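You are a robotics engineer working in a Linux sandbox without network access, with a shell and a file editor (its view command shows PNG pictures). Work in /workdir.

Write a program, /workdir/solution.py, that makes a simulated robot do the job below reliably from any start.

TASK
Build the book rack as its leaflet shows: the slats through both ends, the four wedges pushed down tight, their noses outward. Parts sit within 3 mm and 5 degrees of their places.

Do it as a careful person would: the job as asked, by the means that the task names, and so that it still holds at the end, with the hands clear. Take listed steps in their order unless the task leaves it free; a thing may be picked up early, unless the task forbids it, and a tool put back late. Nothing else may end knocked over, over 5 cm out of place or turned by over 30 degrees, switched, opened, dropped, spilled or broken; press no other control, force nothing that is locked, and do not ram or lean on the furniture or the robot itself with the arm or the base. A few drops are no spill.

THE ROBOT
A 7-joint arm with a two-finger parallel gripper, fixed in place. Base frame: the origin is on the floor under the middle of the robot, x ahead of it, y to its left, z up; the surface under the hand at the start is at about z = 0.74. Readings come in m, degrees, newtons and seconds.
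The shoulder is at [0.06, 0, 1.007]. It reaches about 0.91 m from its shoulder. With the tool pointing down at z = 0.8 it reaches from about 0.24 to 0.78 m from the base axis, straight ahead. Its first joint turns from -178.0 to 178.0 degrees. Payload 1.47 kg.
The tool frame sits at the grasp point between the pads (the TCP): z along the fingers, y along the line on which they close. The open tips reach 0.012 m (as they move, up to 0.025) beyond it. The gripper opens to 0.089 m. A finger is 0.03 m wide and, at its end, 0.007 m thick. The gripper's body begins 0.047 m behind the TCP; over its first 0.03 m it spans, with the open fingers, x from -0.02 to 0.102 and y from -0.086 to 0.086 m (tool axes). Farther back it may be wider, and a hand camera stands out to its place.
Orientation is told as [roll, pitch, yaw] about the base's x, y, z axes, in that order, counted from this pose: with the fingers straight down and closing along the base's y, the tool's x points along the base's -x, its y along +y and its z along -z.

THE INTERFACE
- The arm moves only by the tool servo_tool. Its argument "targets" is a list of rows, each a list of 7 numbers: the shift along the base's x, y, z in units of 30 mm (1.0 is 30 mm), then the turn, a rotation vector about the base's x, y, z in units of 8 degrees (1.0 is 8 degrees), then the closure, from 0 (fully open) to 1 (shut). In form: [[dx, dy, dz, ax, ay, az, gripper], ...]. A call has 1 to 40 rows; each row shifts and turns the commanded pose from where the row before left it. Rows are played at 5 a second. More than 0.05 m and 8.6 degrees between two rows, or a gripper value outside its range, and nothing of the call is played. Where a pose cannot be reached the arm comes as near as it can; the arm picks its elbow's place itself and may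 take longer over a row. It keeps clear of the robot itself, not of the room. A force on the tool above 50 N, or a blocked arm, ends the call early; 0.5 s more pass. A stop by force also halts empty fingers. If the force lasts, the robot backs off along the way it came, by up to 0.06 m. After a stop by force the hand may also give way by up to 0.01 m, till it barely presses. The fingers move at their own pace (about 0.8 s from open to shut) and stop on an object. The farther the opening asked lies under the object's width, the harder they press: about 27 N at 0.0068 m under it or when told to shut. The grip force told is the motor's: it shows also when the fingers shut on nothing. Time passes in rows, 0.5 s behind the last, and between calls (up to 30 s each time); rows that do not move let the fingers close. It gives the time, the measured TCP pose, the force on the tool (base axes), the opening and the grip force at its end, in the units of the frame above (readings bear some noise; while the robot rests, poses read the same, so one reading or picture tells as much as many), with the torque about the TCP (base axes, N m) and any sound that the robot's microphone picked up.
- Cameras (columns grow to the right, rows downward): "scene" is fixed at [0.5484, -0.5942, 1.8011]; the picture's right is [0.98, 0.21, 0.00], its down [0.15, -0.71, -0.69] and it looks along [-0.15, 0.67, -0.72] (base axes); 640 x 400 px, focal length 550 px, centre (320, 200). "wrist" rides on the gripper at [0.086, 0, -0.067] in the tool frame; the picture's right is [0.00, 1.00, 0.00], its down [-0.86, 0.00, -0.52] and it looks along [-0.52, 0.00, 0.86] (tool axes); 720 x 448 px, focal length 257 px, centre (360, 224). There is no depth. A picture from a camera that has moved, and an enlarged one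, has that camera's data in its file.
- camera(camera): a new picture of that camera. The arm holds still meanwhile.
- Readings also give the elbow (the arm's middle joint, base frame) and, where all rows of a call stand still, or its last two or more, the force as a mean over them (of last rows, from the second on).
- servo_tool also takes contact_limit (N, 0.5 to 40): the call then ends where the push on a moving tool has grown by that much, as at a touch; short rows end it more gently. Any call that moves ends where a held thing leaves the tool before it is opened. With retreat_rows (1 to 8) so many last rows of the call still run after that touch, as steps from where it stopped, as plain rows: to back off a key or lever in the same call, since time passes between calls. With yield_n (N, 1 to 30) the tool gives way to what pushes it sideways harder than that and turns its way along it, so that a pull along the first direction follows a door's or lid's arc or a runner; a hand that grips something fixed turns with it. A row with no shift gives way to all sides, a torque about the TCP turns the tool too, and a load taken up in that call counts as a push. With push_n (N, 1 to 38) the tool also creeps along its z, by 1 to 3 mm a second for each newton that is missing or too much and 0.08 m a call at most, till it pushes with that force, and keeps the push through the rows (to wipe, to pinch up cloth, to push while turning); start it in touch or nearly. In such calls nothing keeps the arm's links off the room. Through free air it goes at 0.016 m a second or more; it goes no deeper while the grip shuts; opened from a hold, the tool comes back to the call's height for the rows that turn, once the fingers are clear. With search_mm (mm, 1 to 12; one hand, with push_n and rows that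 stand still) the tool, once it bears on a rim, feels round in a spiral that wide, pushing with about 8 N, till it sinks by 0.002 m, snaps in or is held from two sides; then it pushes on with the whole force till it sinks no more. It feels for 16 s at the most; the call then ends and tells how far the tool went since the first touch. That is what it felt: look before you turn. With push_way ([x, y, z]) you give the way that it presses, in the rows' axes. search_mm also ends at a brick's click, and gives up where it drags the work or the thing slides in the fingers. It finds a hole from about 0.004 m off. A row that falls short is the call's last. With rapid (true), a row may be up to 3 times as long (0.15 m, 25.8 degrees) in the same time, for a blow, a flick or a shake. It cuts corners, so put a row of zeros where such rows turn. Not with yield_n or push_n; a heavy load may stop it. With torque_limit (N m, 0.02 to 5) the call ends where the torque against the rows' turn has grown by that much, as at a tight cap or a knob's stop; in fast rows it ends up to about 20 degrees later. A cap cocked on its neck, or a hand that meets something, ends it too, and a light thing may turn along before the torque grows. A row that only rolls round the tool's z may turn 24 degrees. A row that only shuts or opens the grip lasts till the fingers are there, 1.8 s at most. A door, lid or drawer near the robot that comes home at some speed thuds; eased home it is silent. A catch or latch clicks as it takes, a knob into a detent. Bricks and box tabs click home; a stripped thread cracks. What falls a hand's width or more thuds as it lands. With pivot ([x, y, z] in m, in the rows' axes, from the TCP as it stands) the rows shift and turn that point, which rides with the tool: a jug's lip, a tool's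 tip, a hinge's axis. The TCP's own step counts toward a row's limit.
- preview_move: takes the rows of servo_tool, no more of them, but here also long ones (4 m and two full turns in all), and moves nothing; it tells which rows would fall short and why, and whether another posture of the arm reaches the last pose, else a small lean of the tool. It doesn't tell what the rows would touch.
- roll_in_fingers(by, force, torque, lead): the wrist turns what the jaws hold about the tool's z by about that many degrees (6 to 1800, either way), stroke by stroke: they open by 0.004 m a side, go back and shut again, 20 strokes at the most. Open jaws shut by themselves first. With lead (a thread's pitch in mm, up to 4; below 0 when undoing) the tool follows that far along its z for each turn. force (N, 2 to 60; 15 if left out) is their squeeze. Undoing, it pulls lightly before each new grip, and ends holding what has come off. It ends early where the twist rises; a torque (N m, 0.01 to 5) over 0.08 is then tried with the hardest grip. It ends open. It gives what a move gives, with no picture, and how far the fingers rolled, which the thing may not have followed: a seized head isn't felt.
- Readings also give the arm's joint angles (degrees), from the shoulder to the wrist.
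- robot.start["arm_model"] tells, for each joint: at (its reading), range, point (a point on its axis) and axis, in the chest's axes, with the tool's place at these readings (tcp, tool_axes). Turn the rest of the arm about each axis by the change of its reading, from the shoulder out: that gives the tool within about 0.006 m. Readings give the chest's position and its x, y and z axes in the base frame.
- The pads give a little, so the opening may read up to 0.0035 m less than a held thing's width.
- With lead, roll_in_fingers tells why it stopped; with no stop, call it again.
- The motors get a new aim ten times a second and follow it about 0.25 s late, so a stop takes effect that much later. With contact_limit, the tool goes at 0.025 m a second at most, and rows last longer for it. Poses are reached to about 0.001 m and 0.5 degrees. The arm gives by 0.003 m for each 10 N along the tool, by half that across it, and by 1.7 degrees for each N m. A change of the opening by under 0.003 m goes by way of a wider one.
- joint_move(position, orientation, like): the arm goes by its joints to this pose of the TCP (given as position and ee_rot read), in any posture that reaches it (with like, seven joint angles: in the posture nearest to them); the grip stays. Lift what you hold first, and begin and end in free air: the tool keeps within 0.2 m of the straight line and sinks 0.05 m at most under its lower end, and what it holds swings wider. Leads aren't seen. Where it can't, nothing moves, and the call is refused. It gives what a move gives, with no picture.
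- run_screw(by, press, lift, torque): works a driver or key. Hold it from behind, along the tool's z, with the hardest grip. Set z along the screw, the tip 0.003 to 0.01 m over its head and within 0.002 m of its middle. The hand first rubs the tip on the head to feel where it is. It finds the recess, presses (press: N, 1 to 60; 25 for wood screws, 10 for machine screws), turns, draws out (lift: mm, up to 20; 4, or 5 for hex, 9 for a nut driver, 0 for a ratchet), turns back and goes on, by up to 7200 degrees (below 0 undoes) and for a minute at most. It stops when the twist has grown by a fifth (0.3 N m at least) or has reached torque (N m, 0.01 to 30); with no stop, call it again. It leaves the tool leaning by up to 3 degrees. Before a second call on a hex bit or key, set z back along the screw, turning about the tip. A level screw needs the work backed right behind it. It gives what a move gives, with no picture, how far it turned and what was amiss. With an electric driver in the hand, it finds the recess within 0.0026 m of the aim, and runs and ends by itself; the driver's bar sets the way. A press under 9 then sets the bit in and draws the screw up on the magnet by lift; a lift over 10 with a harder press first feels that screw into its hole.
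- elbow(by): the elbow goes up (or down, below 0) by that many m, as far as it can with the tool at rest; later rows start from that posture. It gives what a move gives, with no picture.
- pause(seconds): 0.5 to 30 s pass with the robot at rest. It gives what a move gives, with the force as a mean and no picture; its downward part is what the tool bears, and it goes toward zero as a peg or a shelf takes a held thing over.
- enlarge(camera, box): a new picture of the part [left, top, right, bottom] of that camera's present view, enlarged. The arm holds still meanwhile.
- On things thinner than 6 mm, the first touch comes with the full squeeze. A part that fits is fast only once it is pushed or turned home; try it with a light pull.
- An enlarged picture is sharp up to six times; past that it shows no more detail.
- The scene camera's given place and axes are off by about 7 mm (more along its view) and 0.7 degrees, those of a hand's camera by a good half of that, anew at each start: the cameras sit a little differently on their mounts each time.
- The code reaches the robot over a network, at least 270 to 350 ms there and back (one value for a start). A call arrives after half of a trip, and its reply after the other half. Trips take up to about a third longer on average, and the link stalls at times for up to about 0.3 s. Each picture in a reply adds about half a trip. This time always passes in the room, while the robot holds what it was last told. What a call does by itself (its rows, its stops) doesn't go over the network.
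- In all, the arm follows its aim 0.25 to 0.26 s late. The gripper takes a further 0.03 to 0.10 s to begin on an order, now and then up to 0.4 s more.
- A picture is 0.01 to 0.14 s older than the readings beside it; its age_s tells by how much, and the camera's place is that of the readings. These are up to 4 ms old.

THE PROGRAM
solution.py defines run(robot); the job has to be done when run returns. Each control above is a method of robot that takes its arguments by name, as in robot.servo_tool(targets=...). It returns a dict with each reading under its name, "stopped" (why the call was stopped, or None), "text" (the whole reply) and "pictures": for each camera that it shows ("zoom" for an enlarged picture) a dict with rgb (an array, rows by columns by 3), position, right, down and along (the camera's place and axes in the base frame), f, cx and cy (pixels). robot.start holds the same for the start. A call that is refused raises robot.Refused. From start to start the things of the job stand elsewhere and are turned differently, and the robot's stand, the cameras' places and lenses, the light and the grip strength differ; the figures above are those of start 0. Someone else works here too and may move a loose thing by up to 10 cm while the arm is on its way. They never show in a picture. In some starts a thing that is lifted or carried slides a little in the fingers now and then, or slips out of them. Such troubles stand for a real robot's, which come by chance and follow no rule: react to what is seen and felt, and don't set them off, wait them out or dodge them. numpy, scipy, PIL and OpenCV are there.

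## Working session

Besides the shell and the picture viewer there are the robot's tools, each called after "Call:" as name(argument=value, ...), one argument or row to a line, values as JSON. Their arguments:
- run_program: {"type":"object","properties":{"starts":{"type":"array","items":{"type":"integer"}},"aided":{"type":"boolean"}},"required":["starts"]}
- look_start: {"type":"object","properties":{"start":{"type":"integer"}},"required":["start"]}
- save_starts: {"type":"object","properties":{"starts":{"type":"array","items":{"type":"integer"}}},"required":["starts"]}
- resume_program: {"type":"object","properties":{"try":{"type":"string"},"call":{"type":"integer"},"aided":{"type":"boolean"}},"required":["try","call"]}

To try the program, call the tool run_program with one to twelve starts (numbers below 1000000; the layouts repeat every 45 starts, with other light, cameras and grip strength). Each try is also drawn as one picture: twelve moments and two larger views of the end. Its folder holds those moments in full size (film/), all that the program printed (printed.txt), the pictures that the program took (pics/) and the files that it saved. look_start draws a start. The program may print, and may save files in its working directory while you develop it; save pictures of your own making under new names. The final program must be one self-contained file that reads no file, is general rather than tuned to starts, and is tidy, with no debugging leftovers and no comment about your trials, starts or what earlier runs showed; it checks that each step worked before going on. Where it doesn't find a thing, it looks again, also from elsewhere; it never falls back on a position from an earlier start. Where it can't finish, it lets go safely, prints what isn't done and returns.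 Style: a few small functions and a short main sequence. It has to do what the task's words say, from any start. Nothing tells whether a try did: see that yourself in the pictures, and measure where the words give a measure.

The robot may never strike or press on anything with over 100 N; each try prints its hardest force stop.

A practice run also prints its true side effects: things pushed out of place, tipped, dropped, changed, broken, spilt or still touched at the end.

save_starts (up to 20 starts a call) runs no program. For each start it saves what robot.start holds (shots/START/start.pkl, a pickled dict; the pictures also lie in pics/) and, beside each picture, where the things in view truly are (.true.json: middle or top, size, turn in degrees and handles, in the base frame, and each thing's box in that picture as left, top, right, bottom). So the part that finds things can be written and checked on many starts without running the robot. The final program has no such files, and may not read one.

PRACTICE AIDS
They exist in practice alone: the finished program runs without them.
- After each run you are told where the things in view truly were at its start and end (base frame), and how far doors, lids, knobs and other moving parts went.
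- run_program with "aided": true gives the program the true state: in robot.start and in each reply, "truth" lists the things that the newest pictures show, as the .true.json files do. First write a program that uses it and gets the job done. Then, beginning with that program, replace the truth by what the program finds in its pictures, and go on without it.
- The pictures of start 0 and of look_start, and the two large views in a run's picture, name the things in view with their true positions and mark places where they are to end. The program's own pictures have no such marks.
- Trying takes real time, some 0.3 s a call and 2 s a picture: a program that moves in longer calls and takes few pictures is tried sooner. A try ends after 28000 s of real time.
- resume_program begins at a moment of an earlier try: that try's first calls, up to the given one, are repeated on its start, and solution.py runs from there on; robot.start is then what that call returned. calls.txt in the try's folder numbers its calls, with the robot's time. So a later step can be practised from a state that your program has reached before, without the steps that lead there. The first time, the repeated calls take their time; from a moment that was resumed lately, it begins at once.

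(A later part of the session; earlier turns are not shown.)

```bash
cd /workdir; ls; cd dev; wc -l p*.py core.py; cat p1_shapes.py p2_vision.py
```

```text
dev
mont.py
pics
runs
shots
solution.py
start0
   279 p1_shapes.py
   219 p2_vision.py
   206 p3_arm.py
   146 p4_survey.py
   148 p5_plan.py
   307 p6_hand.py
   589 p7_job.py
  1894 core.py
  3788 total
"""Build the wedged book rack in the leaflet's order: end, slats, wedges, end, wedges.

Parts are found by fitting their known shapes to the edges in wrist pictures.
Lengths are in metres, angles in degrees, poses are 4 x 4 matrices in the base frame.
"""
import contextlib
import itertools

import cv2
import numpy as np
from scipy import ndimage
from scipy.optimize import least_squares
from scipy.spatial import ConvexHull
from scipy.spatial.transform import Rotation

TABLE = 0.74
MM = 0.001


# ---------------------------------------------------------------- poses

def pose(xyz=(0, 0, 0), roll=0, pitch=0, yaw=0):
    frame = np.eye(4)
    frame[:3, :3] = Rotation.from_euler("xyz", [roll, pitch, yaw], degrees=True).as_matrix()
    frame[:3, 3] = xyz
    return frame


def shift(x=0, y=0, z=0):
    return pose((x, y, z))


def twist(six):
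    """The small motion given by a shift and a rotation vector."""
    frame = pose(six[:3])
    frame[:3, :3] = Rotation.from_rotvec(six[3:], degrees=True).as_matrix()
    return frame


def untwist(frame):
    return np.r_[frame[:3, 3], Rotation.from_matrix(frame[:3, :3]).as_rotvec(degrees=True)]


def place(frame, points):
    return np.asarray(points) @ frame[:3, :3].T + frame[:3, 3]


def yaw_of(frame):
    return np.degrees(np.arctan2(frame[..., 1, 0], frame[..., 0, 0]))


def levelled(frame):
    return pose(frame[:3, 3], yaw=yaw_of(frame))


def lies_flat(frame):
    """Whether a slat is level, as far as the pictures can tell; they show its pitch better than its roll."""
    return (np.abs(np.degrees(frame[2, :2])) < (0.8, 3)).all()


def is_canted(frame):
    """Whether a slat has one long edge up on something."""
    return abs(frame[2, 1]) > np.sin(np.radians(9))


def is_upright(frame):
    return frame[2, 2] > 0.95


def both_ways(frame):
    return [frame, frame @ pose(yaw=180)]


def facing_like(frame, other):
    """Of a pose and its half turn, the one that points most like the other."""
    return max(both_ways(frame), key=lambda turned: turned[:3, 0] @ other[:3, 0])


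def wrap(angle):
    return (angle + 180) % 360 - 180


def unit(vectors):
    return vectors / (np.linalg.norm(vectors, axis=-1, keepdims=True) + 1e-12)


inv = np.linalg.inv
norm = np.linalg.norm


# ---------------------------------------------------------------- shapes

SHARP, SMOOTH, OPENING, INLAY = range(4)


class Solid:
    """A union of convex pieces, each given by its corners."""

    def __init__(self, pieces):
        self.hulls = [ConvexHull(piece) for piece in pieces]
        self.planes = [np.unique(hull.equations.round(7), axis=0) for hull in self.hulls]
        self.corners = np.concatenate(pieces)

    def gap(self, points):
        """About how far each point is from the solid; negative inside."""
        return np.min([(points @ p[:, :3].T + p[:, 3]).max(1) for p in self.planes], axis=0)

    def hides(self, eye, points):
        hidden = np.zeros(len(points), bool)
        for p in self.planes:
            rate = (points - eye) @ p[:, :3].T
            cross = -(p[:, :3] @ eye + p[:, 3]) / np.where(rate == 0, 1e-12, rate)
            enter = np.where(rate < 0, cross, 0).max(1)
            hidden |= enter < np.where(rate >= 0, cross, 1).min(1).clip(max=1)
        return hidden

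    def outline(self, step):
        """Corners, and points on the faces about that far apart."""
        grid, skin = self.grid(step, step / 2), [self.corners[::1 + len(self.corners) // 100]]
        for p in self.planes:
            near = grid[np.abs((grid @ p[:, :3].T + p[:, 3]).max(1)) < step / 2]
            for _ in range(3):
                gaps = near @ p[:, :3].T + p[:, 3]
                near -= gaps.max(1)[:, None] * p[gaps.argmax(1), :3]
            skin.append(near)
        return np.concatenate(skin)

    def grid(self, step, margin=0.0):
        low, high = self.corners.min(0) - margin, self.corners.max(0) + margin
        axes = [np.linspace(a + MM, b - MM, int((b - a) / step) + 2) for a, b in zip(low, high)]
        return np.stack(np.meshgrid(*axes), -1).reshape(-1, 3)


class Shape(Solid):
    """A solid with its colours and with points along its edges and markings."""

    def __init__(self, name, pieces, colours, spacing, marks=(), lowest=-1.0, pinched=1.0):
        """Nothing shows below the level `lowest`; above the level `pinched` only edges along y do."""
        super().__init__(pieces)
        self.name, self.colours = name, colours
        rows = np.concatenate([edge_points(*edge, spacing) for edge in self.hull_edges()])
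        points, along, first, second, _ = rows[:, :15].reshape(-1, 5, 3).transpose(1, 0, 2)
        bare = [self.gap(points + 3e-4 * a - 1e-4 * unit(b - a * (a * b).sum(1)[:, None])) > 1e-4
                for a, b in ((first, second), (second, first))]
        shown = (points[:, 2] > lowest) & ((points[:, 2] < pinched) | (np.abs(along[:, 1]) > 0.9))
        rows = np.concatenate([rows[bare[0] & bare[1] & shown]]
                              + [edge_points(*edge, spacing) for mark in marks for edge in mark])
        self.kind = rows[:, 15]
        self.points, self.along, self.first, self.second, self.inward = (
            rows[:, :15].reshape(-1, 5, 3).transpose(1, 0, 2))
        grid = self.grid(0.003)
        self.cloud = grid[(self.gap(grid) < 0) & (grid[:, 2] > lowest)]
        self.middle = self.cloud.mean(0)

    def hull_edges(self):
        for hull in self.hulls:
            normals = hull.equations[:, :3]
            for i, neighbours in enumerate(hull.neighbors):
                for k, j in enumerate(neighbours):
                    bend = normals[i] @ normals[j]
                    if i < j and bend < 0.9999:
                        a, b = hull.points[np.delete(hull.simplices[i], k)]
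                        yield (a, b, normals[i], normals[j], -normals[i] - normals[j],
                               SHARP if bend < 0.7 else SMOOTH)


def edge_points(a, b, first, second, inward, kind, spacing):
    count = max(1, round(norm(b - a) / spacing))
    points = a + np.outer((np.arange(count) + 0.5) / count, b - a)
    return np.c_[points, np.tile(np.r_[unit(b - a), first, second, unit(inward), kind], (count, 1))]


def mark(outline, axis, level, kind):
    """The edges of a convex outline drawn on the face at that level of that axis."""
    corners = np.insert(outline[ConvexHull(outline).vertices], axis, level, axis=1)
    normal = np.eye(3)[axis] * np.sign(level)
    return [(a, b, normal, normal, corners.mean(0) - (a + b) / 2, kind)
            for a, b in zip(corners, np.roll(corners, 1, axis=0))]


def prism(outline, axis, low, high):
    return np.concatenate([np.insert(np.asarray(outline, float), axis, level, axis=1) for level in (low, high)])


def rectangle(a, b):
    return np.array([[u, v] for u in a for v in b], float)


def block(half_x, half_y, low, high):
    return prism(rectangle((-half_x, half_x), (-half_y, half_y)), 2, low, high)


def arc(centre, radius, angles):
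    angles = np.radians(angles)
    return np.asarray(centre) + radius * np.c_[np.cos(angles), np.sin(angles)]


END_HALF = 9 * MM           # half the thickness of an end
END_TOP = 124 * MM
MORTISE_Y, MORTISE_Z = 33 * MM, 45 * MM
SHOULDER, SLAT_TIP, SLAT_HALF = 80 * MM, 135 * MM, 6 * MM
HOLE_OUTER = 112.3 * MM     # the wall of a slat's hole on which the wedge bears
WEDGE_LENGTH = 64 * MM
WEDGE_TIP = (5 * MM, 0, -WEDGE_LENGTH)
HOLDER_HOLES = np.array([-82.5, -27.5, 27.5, 82.5]) * MM

WALNUT, CREAM, GREY, GREEN = [(0.47, 0.06)], [(0.28, 0.1)], [(0.15, -0.145)], [(0.0, 0.0)]
ORANGE, OAK = [(0.6, 0.26), (0.75, 0.36), (0.9, 0.46)], [(0.44, 0.37)]


def end_shape():
    """Origin on the table under the middle; x through the plate, z up."""
    hub, oval = np.array([0, 60]), np.array([1.04, 1])
    outlines = [rectangle((-67.4, 67.4), (8, 60)), arc((0, 0), 61, np.arange(-10, 191, 20)) * oval + hub]
    outlines += [arc(arc((0, 0), 50.1, [a])[0] * oval + hub, 15, a + np.arange(-60, 61, 20)) for a in range(0, 181, 20)]
    pieces = [prism(outline * MM, 0, -END_HALF, END_HALF) for outline in outlines]
    foot = np.array([(-44.8, 0.4), (44.8, 0.4), (44.8, 6.7), (12, 16.3), (-12, 16.3), (-44.8, 6.7)]) * MM
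    pieces += [prism(foot, 1, side * 47.3 * MM, side * 64.7 * MM) for side in (-1, 1)]
    marks = []
    for face in (-1, 1):
        for a in range(20, 161, 20):
            petal = np.r_[arc(arc(hub, 11.2, [a])[0], 1.1, [a - 97, a + 97]),
                          arc(arc(hub, 50, [a])[0], 6.1, a + np.linspace(-97, 97, 7))]
            marks.append(mark(petal * MM, 0, face * (END_HALF + 0.15 * MM), INLAY))
        for side in (-1, 1):
            mortise = rectangle((-15.2, 15.2), (-6.05, 6.05)) * MM + (side * MORTISE_Y, MORTISE_Z)
            marks.append(mark(mortise, 0, face * END_HALF, OPENING))
    return Shape("an end", pieces, WALNUT, 4 * MM, marks)


def slat_shape():
    """Origin in the middle; x along the slat, z through its thickness."""
    pieces = [block(SHOULDER, 0.021, -SLAT_HALF, SLAT_HALF)]
    marks = []
    for side in (-1, 1):
        pieces.append(np.r_[prism(rectangle((-15, 15), (-6, 6)) * MM, 0, side * 0.07, side * 0.125),
                            prism(rectangle((-10.3, 10.3), (-2, 2)) * MM, 0, side * 0.13, side * SLAT_TIP)])
        hole = rectangle((side * 0.096, side * HOLE_OUTER), (-6.5 * MM, 6.5 * MM))
        marks += [mark(hole, 2, face * SLAT_HALF, OPENING) for face in (-1, 1)]
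    return Shape("a slat", pieces, ORANGE, 3 * MM, marks)


def wedge_shape(**hidden):
    """Origin at the top of the flat back; x towards the nose, z up."""
    shank = np.array([(0, 0), (16.3, 0), (16.3, -17), (10.7, -62), (9.4, -63.8), (1.2, -63.8), (0, -62)]) * MM
    nose = arc((16.3, -8.4), 8.4, np.linspace(-90, 90, 10)) * MM
    pieces = [prism(outline, 1, -6 * MM, 6 * MM) for outline in (shank, nose)]
    return Shape("a wedge", pieces, CREAM, 1.5 * MM, **hidden)


def holder_shape():
    """The bar in whose holes the wedges wait. Origin on its top; y along it."""
    marks = [mark(rectangle((-7, 7), (-6.5, 6.5)) * MM + (0, y), 2, 1e-6, OPENING) for y in HOLDER_HOLES]
    return Shape("the wedges' holder", [block(0.0192, 0.1068, -0.03, 0)], OAK, 4 * MM, marks)


def fingertip(opening):
    """How far the fingers reach beyond the TCP."""
    return 0.025 - 2.75 * (opening - 0.02) ** 2


def hand_solid(opening, camera=True):
    """Fingers, links, body and camera, in the tool frame."""
    tip, face = fingertip(opening), opening / 2
    pieces = [prism(rectangle((-0.021, 0.104 if camera else 0.025), (-0.045, 0.045)), 2, -0.047, -0.1),
              np.r_[block(0.04, 0.05, -0.075, -0.1), block(0.075, 0.06, -0.22, -0.3)]]
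    finger = np.array([(0, 0), (7.5, 0), (12, -18), (12, -50), (0, -50)]) * MM + (face, tip)
    knuckle = np.array([(3, -41), (14, -41), (43, -75)]) * MM + (face, tip)
    links = np.r_[knuckle, [(face + 0.043, -0.08), (0.005, -0.08)]]
    for side in (-1, 1):
        pieces += [prism(finger * (side, 1), 0, -0.0155, 0.0155), prism(links * (side, 1), 0, -0.019, 0.019)]
    return Solid(pieces)


END, SLAT, WEDGE, HOLDER = end_shape(), slat_shape(), wedge_shape(), holder_shape()
WEDGE_HEAD, HELD_WEDGE = wedge_shape(lowest=-0.031), wedge_shape(pinched=-0.04)
SLAT_BOARD = Shape("the slats' board", [block(0.09, 0.15, 0, 0.009)], GREY, 6 * MM)
RAILS = Shape("the rails", [block(0.075, 0.005, 0.009, 0.021) + (0, y, 0) for y in (-0.06, 0.06)], OAK, 6 * MM)
WEDGE_BOARD = Shape("the wedges' board", [block(0.1, 0.14, -0.039, -0.03) + (-0.062, 0.0175, 0)], GREY, 6 * MM)


# ---------------------------------------------------------------- vision

GLARE = np.log(240)


def log_colour(rgb):
    return np.log(rgb.astype(np.float32) + 6)


def chroma(colour):
    return np.stack([colour[..., 0] - colour[..., 1], colour[..., 1] - colour[..., 2]], -1)


def table_tint(rgb):
    """The chroma of the green table top; all colours are told relative to it."""
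    tints = chroma(log_colour(cv2.blur(rgb, (5, 5)))).reshape(-1, 2)
    return np.median(tints[(tints[:, 0] < -0.1) & (tints[:, 1] > 0)], axis=0)


def camera_pose(picture):
    frame = pose(picture["position"])
    frame[:3, :3] = Rotation.from_matrix(np.c_[picture["right"], picture["down"], picture["along"]]).as_matrix()
    return frame


class Lens:
    """What is learnt about a camera: the error of its told pose, and its colour cast."""

    def __init__(self, tint=(0, 0)):
        self.error, self.tint, self.calibrated = np.eye(4), tint, False


class View:
    """A picture, with the (solid, pose) pairs that are known to stand in the way."""

    def __init__(self, picture, lens, tool=None, blockers=()):
        self.lens, self.tool, self.blockers = lens, tool, list(blockers)
        self.told = camera_pose(picture)
        self.rgb, self.f = picture["rgb"], picture["f"]
        self.centre = np.array([picture["cx"], picture["cy"]]) - 0.5

    @property
    def camera(self):
        return self.told @ self.lens.error

    def project(self, points):
        local = place(inv(self.camera), points)
        return self.f * local[..., :2] / local[..., 2:].clip(0.01) + self.centre

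    def colours_at(self, points):
        columns, rows = self.project(points).round().astype(int).T
        return self.rgb[rows.clip(0, len(self.rgb) - 1), columns.clip(0, self.rgb.shape[1] - 1)]

    def shows(self, points, things=()):
        pixels = self.project(points)
        shown = ((pixels > 4) & (pixels < np.array(self.rgb.shape[1::-1]) - 4)).all(1)
        for solid, frame in [*self.blockers, *things]:
            shown &= ~solid.hides(place(inv(frame), self.camera[:3, 3]), place(inv(frame), points))
        return shown

    def mask(self, things, level):
        """An image that is 1 where a piece of those (solid, pose) pairs shows that rises above the level."""
        image = np.zeros(self.rgb.shape[:2], np.uint8)
        for corners in (place(frame, hull.points) for solid, frame in things for hull in solid.hulls):
            if corners[:, 2].max() > level:
                cv2.fillConvexPoly(image, cv2.convexHull(np.int32(self.project(corners).round())), 1)
        return np.float32(cv2.dilate(image, np.ones((5, 5))))

    def sample(self, image, points):
        """What an image of this view holds at an array of points; 0 outside it."""
        return cv2.remap(image, np.float32(self.project(points)), None, cv2.INTER_LINEAR)

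    def likeness(self, colour, colours):
        """From 0 to 1: how well each colour agrees with one of those. In strong light cream shows as white."""
        tint = chroma(colour) - self.lens.tint
        like = np.max([np.exp(-((tint - c) ** 2).sum(-1) / (2 * 0.11 ** 2)) for c in colours], axis=0)
        return np.maximum(like, colour.mean(-1) > GLARE) if colours is CREAM else like


class Profiles:
    """The edge strength along short lines across each edge point of a shape that a view shows."""
    HALF = 12

    def __init__(self, shape, frame, view, reach, blockers):
        eye = place(inv(frame), view.camera[:3, 3])
        sight = unit(eye - shape.points)
        facing = np.array([(sight * normal).sum(1) for normal in (shape.first, shape.second)])
        rim = (facing.max(0) > 0) & (facing.min(0) <= 0.02)
        inner = (facing.min(0) > 0.15) & (shape.kind != SMOOTH)
        chosen = np.flatnonzero((rim & (shape.kind <= SMOOTH)) | inner)
        chosen = chosen[~shape.hides(eye, shape.points[chosen] + 0.6 * MM * sight[chosen])]
        chosen = chosen[view.shows(place(frame, shape.points[chosen]))]
        for solid, other in blockers:
            local = inv(other) @ frame
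            chosen = chosen[~solid.hides(place(local, eye), place(local, shape.points[chosen] + MM * sight[chosen]))]
        self.view, self.points = view, shape.points[chosen]
        self.pixels = view.project(place(frame, self.points))
        along, inward = (view.project(place(frame, self.points + 1e-4 * way[chosen])) - self.pixels
                         for way in (shape.along, shape.inward))
        self.normal = unit(along)[:, ::-1] * (1, -1)
        self.normal *= np.where((self.normal * inward).sum(1) > 0, -1, 1)[:, None]
        self.scale = view.f / max(place(inv(view.camera) @ frame, shape.middle)[2], 0.07)
        self.step = max(0.6, reach * self.scale / self.HALF)
        self.rim, self.kind = rim[chosen], shape.kind[chosen]
        self.strength = self.measure(shape) if len(chosen) else np.zeros((0, 2 * self.HALF + 1))

    def measure(self, shape):
        image = cv2.GaussianBlur(self.view.rgb.astype(np.float32), (0, 0), 0.6 * self.step)
        out = self.normal[:, None] * (np.arange(-self.HALF - 2, self.HALF + 3) * self.step)[:, None]
        side = self.normal[:, None, ::-1] * (1, -1) * max(1.5, self.step)
        colour = np.mean([cv2.remap(image, np.float32(self.pixels[:, None] + out + k * side), None,
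                                    cv2.INTER_LINEAR, borderMode=cv2.BORDER_REPLICATE) for k in (-1, 0, 1)], axis=0)
        logs = log_colour(colour)
        change = (colour[:, 3:-1] - colour[:, 1:-3]) / (6 + (colour[:, 4:] + colour[:, :-4]) / 2)
        light = change.mean(-1)
        strength = np.hypot(light, 2 * norm(change - light[..., None], axis=-1))
        like = self.view.likeness(logs, shape.colours)
        inside, outside = like[:, :-4], like[:, 4:]
        weight = np.where(self.rim[:, None], 0.1 + np.sqrt(inside) * (1 - 0.8 * outside),
                          0.1 + 0.6 * np.sqrt(np.maximum(inside, outside)))
        strength *= np.where(self.kind[:, None] == INLAY, light < 0, weight)
        return strength / (strength + 0.1)

    def offsets(self, frame):
        """Where the points lie on their lines, in steps, with the shape at that pose."""
        return ((self.view.project(place(frame, self.points)) - self.pixels) * self.normal).sum(1) / self.step

    def peaks(self, near, width):
        """The strongest edge near those offsets, and how strong it is."""
        s = self.strength
        steps = np.arange(1 - self.HALF, self.HALF)
        summit = (s[:, 1:-1] >= s[:, :-2]) & (s[:, 1:-1] >= s[:, 2:])
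        value = s[:, 1:-1] * summit * np.exp(-0.5 * ((steps - near[:, None]) / width) ** 2)
        rows, best = np.arange(len(s)), value.argmax(1)
        a, b, c = (1 / (1 - s[rows, best + k]) for k in range(3))
        return steps[best] + np.clip((a - c) / (2 * (a - 2 * b + c) - 1e-9), -0.5, 0.5), value[rows, best]


class Fit:
    """The pose, near a guess, at which a shape's edges best agree with some views.

    spread tells how far the guess may be off: in mm along, and in degrees about, the axes of `about`.
    score is the mean strength of the edges where the shape then has them.
    """

    def __init__(self, shape, guess, views, spread, about=None, blockers=()):
        self.shape, self.guess = shape, guess
        self.about = guess if about is None else about
        self.spread = np.array(spread) * [MM, MM, MM, 1, 1, 1]
        self.off, self.score, self.lines = np.zeros(6), 0.0, []
        size = norm(place(inv(self.about) @ guess, shape.cloud[::7]), axis=1).mean()
        reach = 2.5 * max(self.spread[:3].max(), np.radians(self.spread[3:].max()) * size)
        share, random = 1.0, np.random.default_rng(0)
        for _ in range(6):
            self.lines = [Profiles(shape, self.pose, view, reach * share, blockers) for view in views]
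            self.lines = [line for line in self.lines if len(line.points) >= 8]
            if not self.lines:
                return
            self.improve(share, random)
            share = max(share / 2.2, 0.8 * MM / reach)
        self.edges = [line.peaks(line.offsets(self.pose), 1.2 + 0.25 * MM * line.scale / line.step)
                      for line in self.lines]
        self.score = np.concatenate([value for _, value in self.edges]).mean()

    @property
    def pose(self):
        return self.posed(self.off)

    def posed(self, off):
        return self.about @ twist(off * self.spread) @ inv(self.about) @ self.guess

    def improve(self, share, random):
        """A random search over the profiles, then weighted least squares on the nearest edges."""
        slope = np.concatenate([np.array([line.offsets(self.posed(self.off + 0.01 * axis)) * 100
                                          for axis in np.eye(6)]).T for line in self.lines])
        strength = np.pad(np.concatenate([line.strength for line in self.lines]), ((0, 0), (1, 1)))
        rows, step = np.arange(len(slope))[:, None], np.zeros(6)
        for scatter in share * np.array([1.0, 0.6, 0.35, 0.2]):
            samples = np.r_[[step], step + scatter * random.standard_normal((500, 6))]
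            columns = np.rint(slope @ samples.T + Profiles.HALF + 1).astype(int).clip(0, 2 * Profiles.HALF + 2)
            step = samples[np.argmax(strength[rows, columns].mean(0) - 0.002 * ((self.off + samples) ** 2).sum(1))]
        splits = np.cumsum([len(line.points) for line in self.lines])[:-1]
        for width in (2.0, 1.5, 1.5):
            near = slope @ step
            found, value = np.concatenate([line.peaks(part, width) for line, part
                                           in zip(self.lines, np.split(near, splits))], axis=1)
            weighted = slope.T * 0.3 * value ** 2 / (1 + (found - near) ** 2)
            step = np.linalg.solve(weighted @ slope + np.eye(6), weighted @ found - self.off)
        self.off = self.off + step


def best_fit(fits, least=0.33, enough=0.45):
    """The first of some fits that is good enough, else the one that is clearly best and will do, else None."""
    best = None
    for fit in fits:
        if fit.score > (best.score + 0.02 if best else least):
            best = fit
        if fit.score > enough:
            break
    return best


def calibrate(lens, fits):
    """Find the camera's error from single-view fits of one thing that was seen from several sides."""
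    def residuals(x):
        lens.error = twist(x[:6] * scale)
        parts = [x[:6] / [5, 5, 8, 0.5, 0.5, 0.5], x[6:] / 20]
        for fit in fits:
            line, (found, value) = fit.lines[0], fit.edges[0]
            misses = (line.offsets(first @ twist(x[6:] * scale)) - found) * line.step / line.scale
            parts.append(misses / (0.3 * MM) * value * 4 / norm(value))
        return np.concatenate(parts)

    scale, first = np.array([MM, MM, MM, 1, 1, 1]), fits[0].pose
    x = least_squares(residuals, np.r_[untwist(lens.error) / scale, np.zeros(6)], loss="soft_l1", f_scale=0.5).x
    lens.error = twist(x[:6] * scale)
    return first @ twist(x[6:] * scale)
```

```bash
cd /workdir/dev; cat p3_arm.py p4_survey.py
```

```text
# ---------------------------------------------------------------- the arm

DOWN = pose(pitch=180)
SHOULDER_AT = np.array([0.06, 0.0, 1.007])
UPPER_ARM, FOREARM = 0.2977, 0.3511
FULL_OPENING = 0.089
LOOKOUT = 1.09      # a height of the tool that is well clear of everything


class Trouble(Exception):
    """A step went wrong; looking again may mend it."""


class Slip(Trouble):
    """The load has left the fingers."""


class NotFound(Trouble):
    """A thing is not where it was looked for."""


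class NoRoom(Trouble):
    """There is no room for a part or for the hand."""


def tool_pose(xyz, yaw, pitch=0, roll=0):
    """The fingers point down; yaw is the heading along which the wrist camera looks."""
    return pose(xyz, roll, pitch, yaw) @ DOWN


def bearing(points):
    return np.degrees(np.arctan2(points[..., 1] - SHOULDER_AT[1], points[..., 0] - SHOULDER_AT[0]))


def radius(points):
    return norm((points - SHOULDER_AT)[..., :2], axis=-1)


def wrist_of(tool):
    return tool[..., :3, 3] - 0.2468 * tool[..., :3, 2]


def wrist_turn(tool):
    """About what the last joint reads at that pose."""
    return wrap(bearing(wrist_of(tool)) - 180 - yaw_of(tool @ DOWN))


def span_of(tool):
    """From the shoulder to the far end of the forearm."""
    arm, axis = wrist_of(tool) - SHOULDER_AT, tool[..., :3, 2]
    return arm - 0.076 * unit(arm - axis * (arm * axis).sum(-1, keepdims=True))


def reach_left(tool):
    """How much farther out the arm could hold that pose."""
    return UPPER_ARM + FOREARM - norm(span_of(tool), axis=-1)


def wrist_bend(tool):
    """The sine of the angle by which the fingers point below the forearm. Near 0 the wrist turns over."""
    span, axis = span_of(tool), tool[..., :3, 2]
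    length = norm(span, axis=-1)
    slope = (np.arccos(((FOREARM ** 2 + length ** 2 - UPPER_ARM ** 2) / (2 * FOREARM * length)).clip(-1, 1))
             - np.arcsin(span[..., 2] / length) + np.radians(12.75))
    return -np.sin(slope) * (axis * unit(span * (1, 1, 0))).sum(-1) - np.cos(slope) * axis[..., 2]


def drawn_in(tool):
    """That pose, or the first one on the way to the robot that is within reach."""
    for _ in range(3):
        tool = pose(min(reach_left(tool) - 0.005, 0) * unit((tool[:3, 3] - SHOULDER_AT) * (1, 1, 0))) @ tool
    return tool


def coordinates(tool):
    """Place, yaw, pitch and roll of a tool pose, with the yaw wound as the wrist can reach it."""
    roll, pitch, _ = Rotation.from_matrix((tool @ DOWN)[:3, :3]).as_euler("xyz", degrees=True)
    return np.r_[tool[:3, 3], bearing(wrist_of(tool)) - 180 - wrist_turn(tool), pitch, roll]


def difference(goal, frame):
    """The shift, and the turn about the base's axes, that bring a frame to a goal."""
    return np.r_[goal[:3, 3] - frame[:3, 3], untwist(goal @ inv(frame))[3:]]


def moved(frame, six):
    result = twist(six) @ frame
    result[:3, 3] = frame[:3, 3] + six[:3]
    return result


class Arm:
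    def __init__(self, robot):
        self.robot, self.reading, self.opening = robot, robot.start, FULL_OPENING
        self.aim = self.tool
        self.mount = inv(self.tool) @ camera_pose(robot.start["pictures"]["wrist"])
        self.lens = Lens()

    @property
    def tool(self):
        return pose(self.reading["position"], *self.reading["ee_rot"]) @ DOWN

    @property
    def gripping(self):
        return self.reading["gripper_force"] > 2

    @property
    def twisted(self):
        return abs(self.reading["joint angles"][2]) > 35

    def play(self, frames, **limits):
        """Pass through the frames; tells whether one of the limits ended that early."""
        rows = [[*map(float, difference(b, a) / ([0.03] * 3 + [8] * 3)), 1 - self.opening / FULL_OPENING]
                for a, b in zip([self.aim] + frames, frames)]
        for first in range(0, len(rows), 40):
            try:
                self.reading = self.robot.servo_tool(targets=rows[first:first + 40], **limits)
            except self.robot.Refused as refusal:
                self.aim = self.tool
                raise Trouble(f"a move was refused: {refusal}") from None
            stopped = self.reading["stopped"] or ("out of reach" if "out of reach" in self.reading["text"] else "")
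            if stopped:
                self.aim = self.tool
                if limits and "as much as was asked" in stopped:
                    return True
                raise Slip("it slipped out of the fingers") if "left the tool" in stopped else Trouble(stopped)
        self.aim = self.tool if "push_n" in limits else frames[-1]
        return False

    def follow(self, path, speed=0.2, rest=0, **limits):
        """Go along a path of coordinates, easing in and out, then stand still for some rows."""
        steps = np.diff(path, axis=0)
        rows = np.cumsum(np.r_[0, np.maximum(5 * norm(steps[:, :3], axis=1) / speed, norm(steps[:, 3:], axis=1) / 8.3)])
        count = int(1.57 * rows[-1]) + 1
        times = rows[-1] * np.r_[(1 - np.cos(np.pi * np.arange(1, count + 1) / count)) / 2, np.ones(rest)]
        path = np.transpose([np.interp(times, rows, column) for column in np.transpose(path)])
        return self.play([drawn_in(tool_pose(c[:3], *c[3:])) for c in path], **limits)

    def move(self, goal, speed=0.2, rest=0, **limits):
        return self.follow([coordinates(self.aim), coordinates(goal)], speed, rest, **limits)

    def rise(self, by, speed=0.1, **limits):
        return self.move(shift(z=by) @ self.aim, speed, **limits)

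    def swing(self, goal):
        """Rise, go there through free air and arrive with the arm untwisted."""
        with contextlib.suppress(Trouble):
            self.rise(max(LOOKOUT - self.aim[2, 3], 0), 0.2)
        like = [bearing(wrist_of(goal)), 0, 0, 100, 0, 80, wrist_turn(goal)]
        turn = Rotation.from_matrix((goal @ DOWN)[:3, :3]).as_euler("xyz", degrees=True)
        try:
            self.reading = self.robot.joint_move(position=goal[:3, 3].tolist(), orientation=turn.tolist(),
                                                 like=list(map(float, like)))
            self.aim = self.tool
        except self.robot.Refused:
            self.move(goal)

    def settle(self, goal, tolerance=(1, 1, 1), tip=(0, 0, 0)):
        """Take out what friction in the joints leaves between a point that rides on the tool and its goal.

        The tolerance is in mm along the tool's axes. It does not push on against what is in the way.
        """
        for attempt in range(9):
            if norm(self.reading["wrist_force"]) > 8:
                return
            error, miss = difference(goal, self.tool), place(goal, tip) - place(self.tool, tip)
            if norm(error[3:]) > 0.6 and attempt < 2:
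                self.play([moved(self.aim, error * np.repeat([0.6, 1], 3))])
            elif (np.abs(miss @ goal[:3, :3]) > np.array(tolerance) * MM).any():
                self.play([pose(0.6 * miss) @ self.aim])
            else:
                return

    def go(self, goal, *precision):
        self.move(goal, 0.06)
        self.settle(goal, *precision)

    def set_opening(self, opening):
        self.opening = float(np.clip(opening, 0, FULL_OPENING))
        self.play([self.aim] * 2)

    def view(self, picture):
        tool = camera_pose(picture) @ inv(self.mount)
        return View(picture, self.lens, tool, [(hand_solid(self.reading["width"], camera=False), tool)])

    def wide_view(self):
        return self.view(self.robot.camera(camera="wrist")["pictures"]["wrist"])

    def close_view(self, points):
        """An enlarged picture of the part of the wrist camera's view that holds those points."""
        wide = self.robot.start["pictures"]["wrist"]
        size = np.array(wide["rgb"].shape[1::-1])
        local = place(inv(self.tool @ self.mount @ self.lens.error), points)
        pixels = np.clip(wide["f"] * local[:, :2] / local[:, 2:].clip(0.01) + size / 2, 0, size)
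        half = size / 2 * np.clip((np.ptp(pixels, axis=0) / size).max() * 1.1, 1 / 6, 1)
        middle = np.clip((pixels.min(0) + pixels.max(0)) / 2, half, size - half)
        box = [int(round(edge)) for edge in np.r_[middle - half, middle + half]]
        return self.view(self.robot.enlarge(camera="wrist", box=box)["pictures"]["zoom"])

    def facing(self, target, distance, yaw, down, pitch=0):
        """The tool pose that has the camera so far from the target, looking so many degrees down at it."""
        tool = tool_pose(np.zeros(3), yaw, pitch)
        eye = target - distance * pose(pitch=down, yaw=yaw)[:3, 0]
        return tool_pose(eye - (tool @ self.mount)[:3, 3], yaw, pitch)


# ---------------------------------------------------------------- the survey

CELL, PROBES = 0.004, 120
PLAN = np.stack(np.meshgrid(*[np.arange(-0.3, 0.95, CELL)] * 2, [0.0], indexing="ij"), -1)[:, :, 0]


def cells(points):
    index = np.rint((points[..., :2] - PLAN[0, 0, :2]) / CELL).astype(int).clip(0, len(PLAN) - 1)
    return index[..., 0], index[..., 1]


def stamped(plan, spots, offsets, layers=0):
    """By spot and offset, what a plan (or a stack of plans) holds at each offset from each spot."""
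    stride = len(PLAN)
    steps = np.rint(offsets[:, :2] / CELL).astype(int) @ (stride, 1) + layers * stride ** 2
    return plan.take(np.ravel_multi_index(cells(spots), PLAN.shape[:2])[:, None] + steps, mode="clip")


def grown(plan, by):
    size = 2 * round(by / CELL) + 1
    return cv2.dilate(np.float32(plan), cv2.getStructuringElement(cv2.MORPH_ELLIPSE, (size, size)))


def distance_to(mask):
    return np.minimum(CELL * cv2.distanceTransform(np.uint8(~mask), cv2.DIST_L2, 5), 1)


def spanned(indices):
    """The convex part of the plan that those cells span."""
    hull = cv2.convexHull(np.int32(indices)[:, ::-1].copy())
    return cv2.fillConvexPoly(np.zeros(PLAN.shape[:2], np.uint8), hull, 1) > 0


def relief(things):
    """How high above the table those (shape, pose) pairs stand in each cell."""
    height = np.zeros(PLAN.shape[:2])
    for shape, frame in things:
        points = place(frame, shape.cloud)
        np.maximum.at(height, cells(points), points[:, 2] + MM - TABLE)
    return height


def some(points, count):
    """A choice of those points that favours the outlying ones."""
    weights = ((points - points.mean(0))[:, :2] ** 2).sum(1)
    weights += 0.3 * weights.mean()
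    return np.random.default_rng(0).choice(points, count, p=weights / weights.sum())


class Survey:
    """Views of the table from several places, and the things found in them so far."""

    def __init__(self, views, table=False):
        """table tells where the table is known to be, though it may now be covered."""
        self.views, self.things = views, []
        self.colours = [log_colour(cv2.GaussianBlur(view.rgb, (3, 3), 0)) for view in views]
        like, seen = self.plans(GREEN, [TABLE])
        green = cv2.morphologyEx(np.uint8((like * seen).max(0)[0] > 0.35), cv2.MORPH_OPEN, np.ones((3, 3)))
        _, patches, stats, _ = cv2.connectedComponentsWithStats(green)
        self.bare = (green > 0) & (stats[patches, cv2.CC_STAT_AREA] > 0.08 ** 2 / CELL ** 2)
        inner = np.argwhere(distance_to(~self.bare) > 0.02)
        if not len(inner):
            raise Trouble("the table is not to be seen")
        self.table = (grown(spanned(inner), 0.02) > 0) | table
        self.air = spanned(np.r_[inner, np.c_[cells(np.array([(-0.3, 0), (0, -0.3), (0.9, -0.3)]))]]) & ~self.table
        self.known = self.bare | self.air

    def add(self, shape, frame):
        self.things.append((shape, frame))
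        self.known |= grown(relief(self.things[-1:]), 0.016) > 0
        return frame

    def remove(self, frame):
        self.things = [thing for thing in self.things if thing[1] is not frame]

    def plans(self, colours, heights):
        """By view, height and cell: how like those colours it looks, and whether it is seen and not yet explained."""
        plans = []
        for view, colour in zip(self.views, self.colours):
            like = np.float32(view.likeness(colour, colours))
            fresh = 1 - view.mask([thing for thing in self.things if thing[0].colours is colours], 0)
            seen = [fresh * (1 - view.mask(view.blockers + self.things, z)) for z in heights]
            plans.append([view.sample(np.dstack([like, part]), PLAN + (0, 0, z)) for part, z in zip(seen, heights)])
        return np.moveaxis(plans, -1, 0)

    def likeness(self, shape, frame):
        """From 0 to 1: how far a shape at that pose has its colour in the views that show it."""
        points = place(frame, shape.cloud[shape.gap(shape.cloud) < -0.004])
        return np.median([view.sample(np.float32(view.likeness(colour, shape.colours)), points[None]).mean()
                          for view, colour in zip(self.views, self.colours) if view.shows(points).all()] or [0])

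    def guesses(self, shape, rests, turn=180, apart=0.02, askew=40):
        """Poses, the best first, in which a shape has its colour inside it and not beside it.

        It is alike after the given turn. Any two guesses lie so far apart or so far askew.
        """
        shell = shape.grid(0.004, 0.012)
        shell = shell[np.abs(shape.gap(shell) - 0.008) < 0.004]
        probes = []
        for rest in rests:
            inside, outside = place(rest, some(shape.cloud, PROBES)), place(rest, shell)
            beside = np.abs(outside[:, 2] - inside[:, 2].mean()) < np.abs(inside[:, 2] - inside[:, 2].mean()).max()
            probes.append(np.r_[inside, some(outside[beside], PROBES)])
        heights = np.arange(np.min(probes, (0, 1))[2] + 0.004, np.max(probes, (0, 1))[2] + 0.004, 0.008)
        like, seen = self.plans(shape.colours, heights)
        shown = seen.sum(0) > 1.5
        volume = np.exp((np.log(like + 0.05) * seen).sum(0) / (seen.sum(0) + 1e-3)) * shown
        likely = self.table & (radius(PLAN) < 0.8) & (grown(volume.max(0), 0.02) > 0.3)
        spots = PLAN[::2, ::2][likely[::2, ::2]]
        rows = []
        for rest, points in zip(rests, probes):
            layers = np.abs(points[:, 2:] - heights).argmin(1)
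            for yaw in range(0, turn, 6):
                total, count = (stamped(plan, spots, place(pose(yaw=yaw), points), layers).reshape(-1, 2, PROBES).sum(2)
                                for plan in (volume, shown))
                scores = total / (count + 0.15 * PROBES) @ (1, -0.7)
                rows += [(scores[k], spots[k], yaw, rest) for k in np.argsort(-scores)[:50]]
        rows.sort(key=lambda row: -row[0])
        for _ in range(6):
            if rows:
                _, spot, yaw, rest = rows[0]
                yield pose(spot, yaw=yaw) @ rest
                rows = [row for row in rows
                        if norm(row[1] - spot) > apart or abs(wrap(360 / turn * (row[2] - yaw))) > askew]

    def is_new(self, shape, frame):
        """Whether a shape at that pose keeps out of those of its kind that are known."""
        return all((shape.gap(place(inv(other) @ frame, shape.cloud)) < -0.002).mean() < 0.2
                   for kind, other in self.things if kind is shape)

    def find(self, shape, rests, spread, hints=(), blockers=()):
        """The pose of one more thing of that shape, which is at one of the hints or lies in one of the rests."""
        guesses = itertools.chain(hints, self.guesses(shape, [shift(z=TABLE) @ rest for rest in rests]))
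        fits = (Fit(shape, guess, self.views, spread, blockers=[*self.things, *blockers])
                for guess in guesses if self.is_new(shape, guess))
        fit = best_fit(fit for fit in fits if self.is_new(shape, fit.pose))
        if fit is None:
            raise Trouble(f"{shape.name} is not to be seen")
        return self.add(shape, fit.pose)

    def heights(self, without=()):
        """How high it is in each cell without the things at those poses. What is unknown rises steeply."""
        rest = [thing for thing in self.things if not any(thing[1] is frame for frame in without)]
        return np.maximum(relief(rest), np.minimum(3 * distance_to(self.known), 0.27))
```

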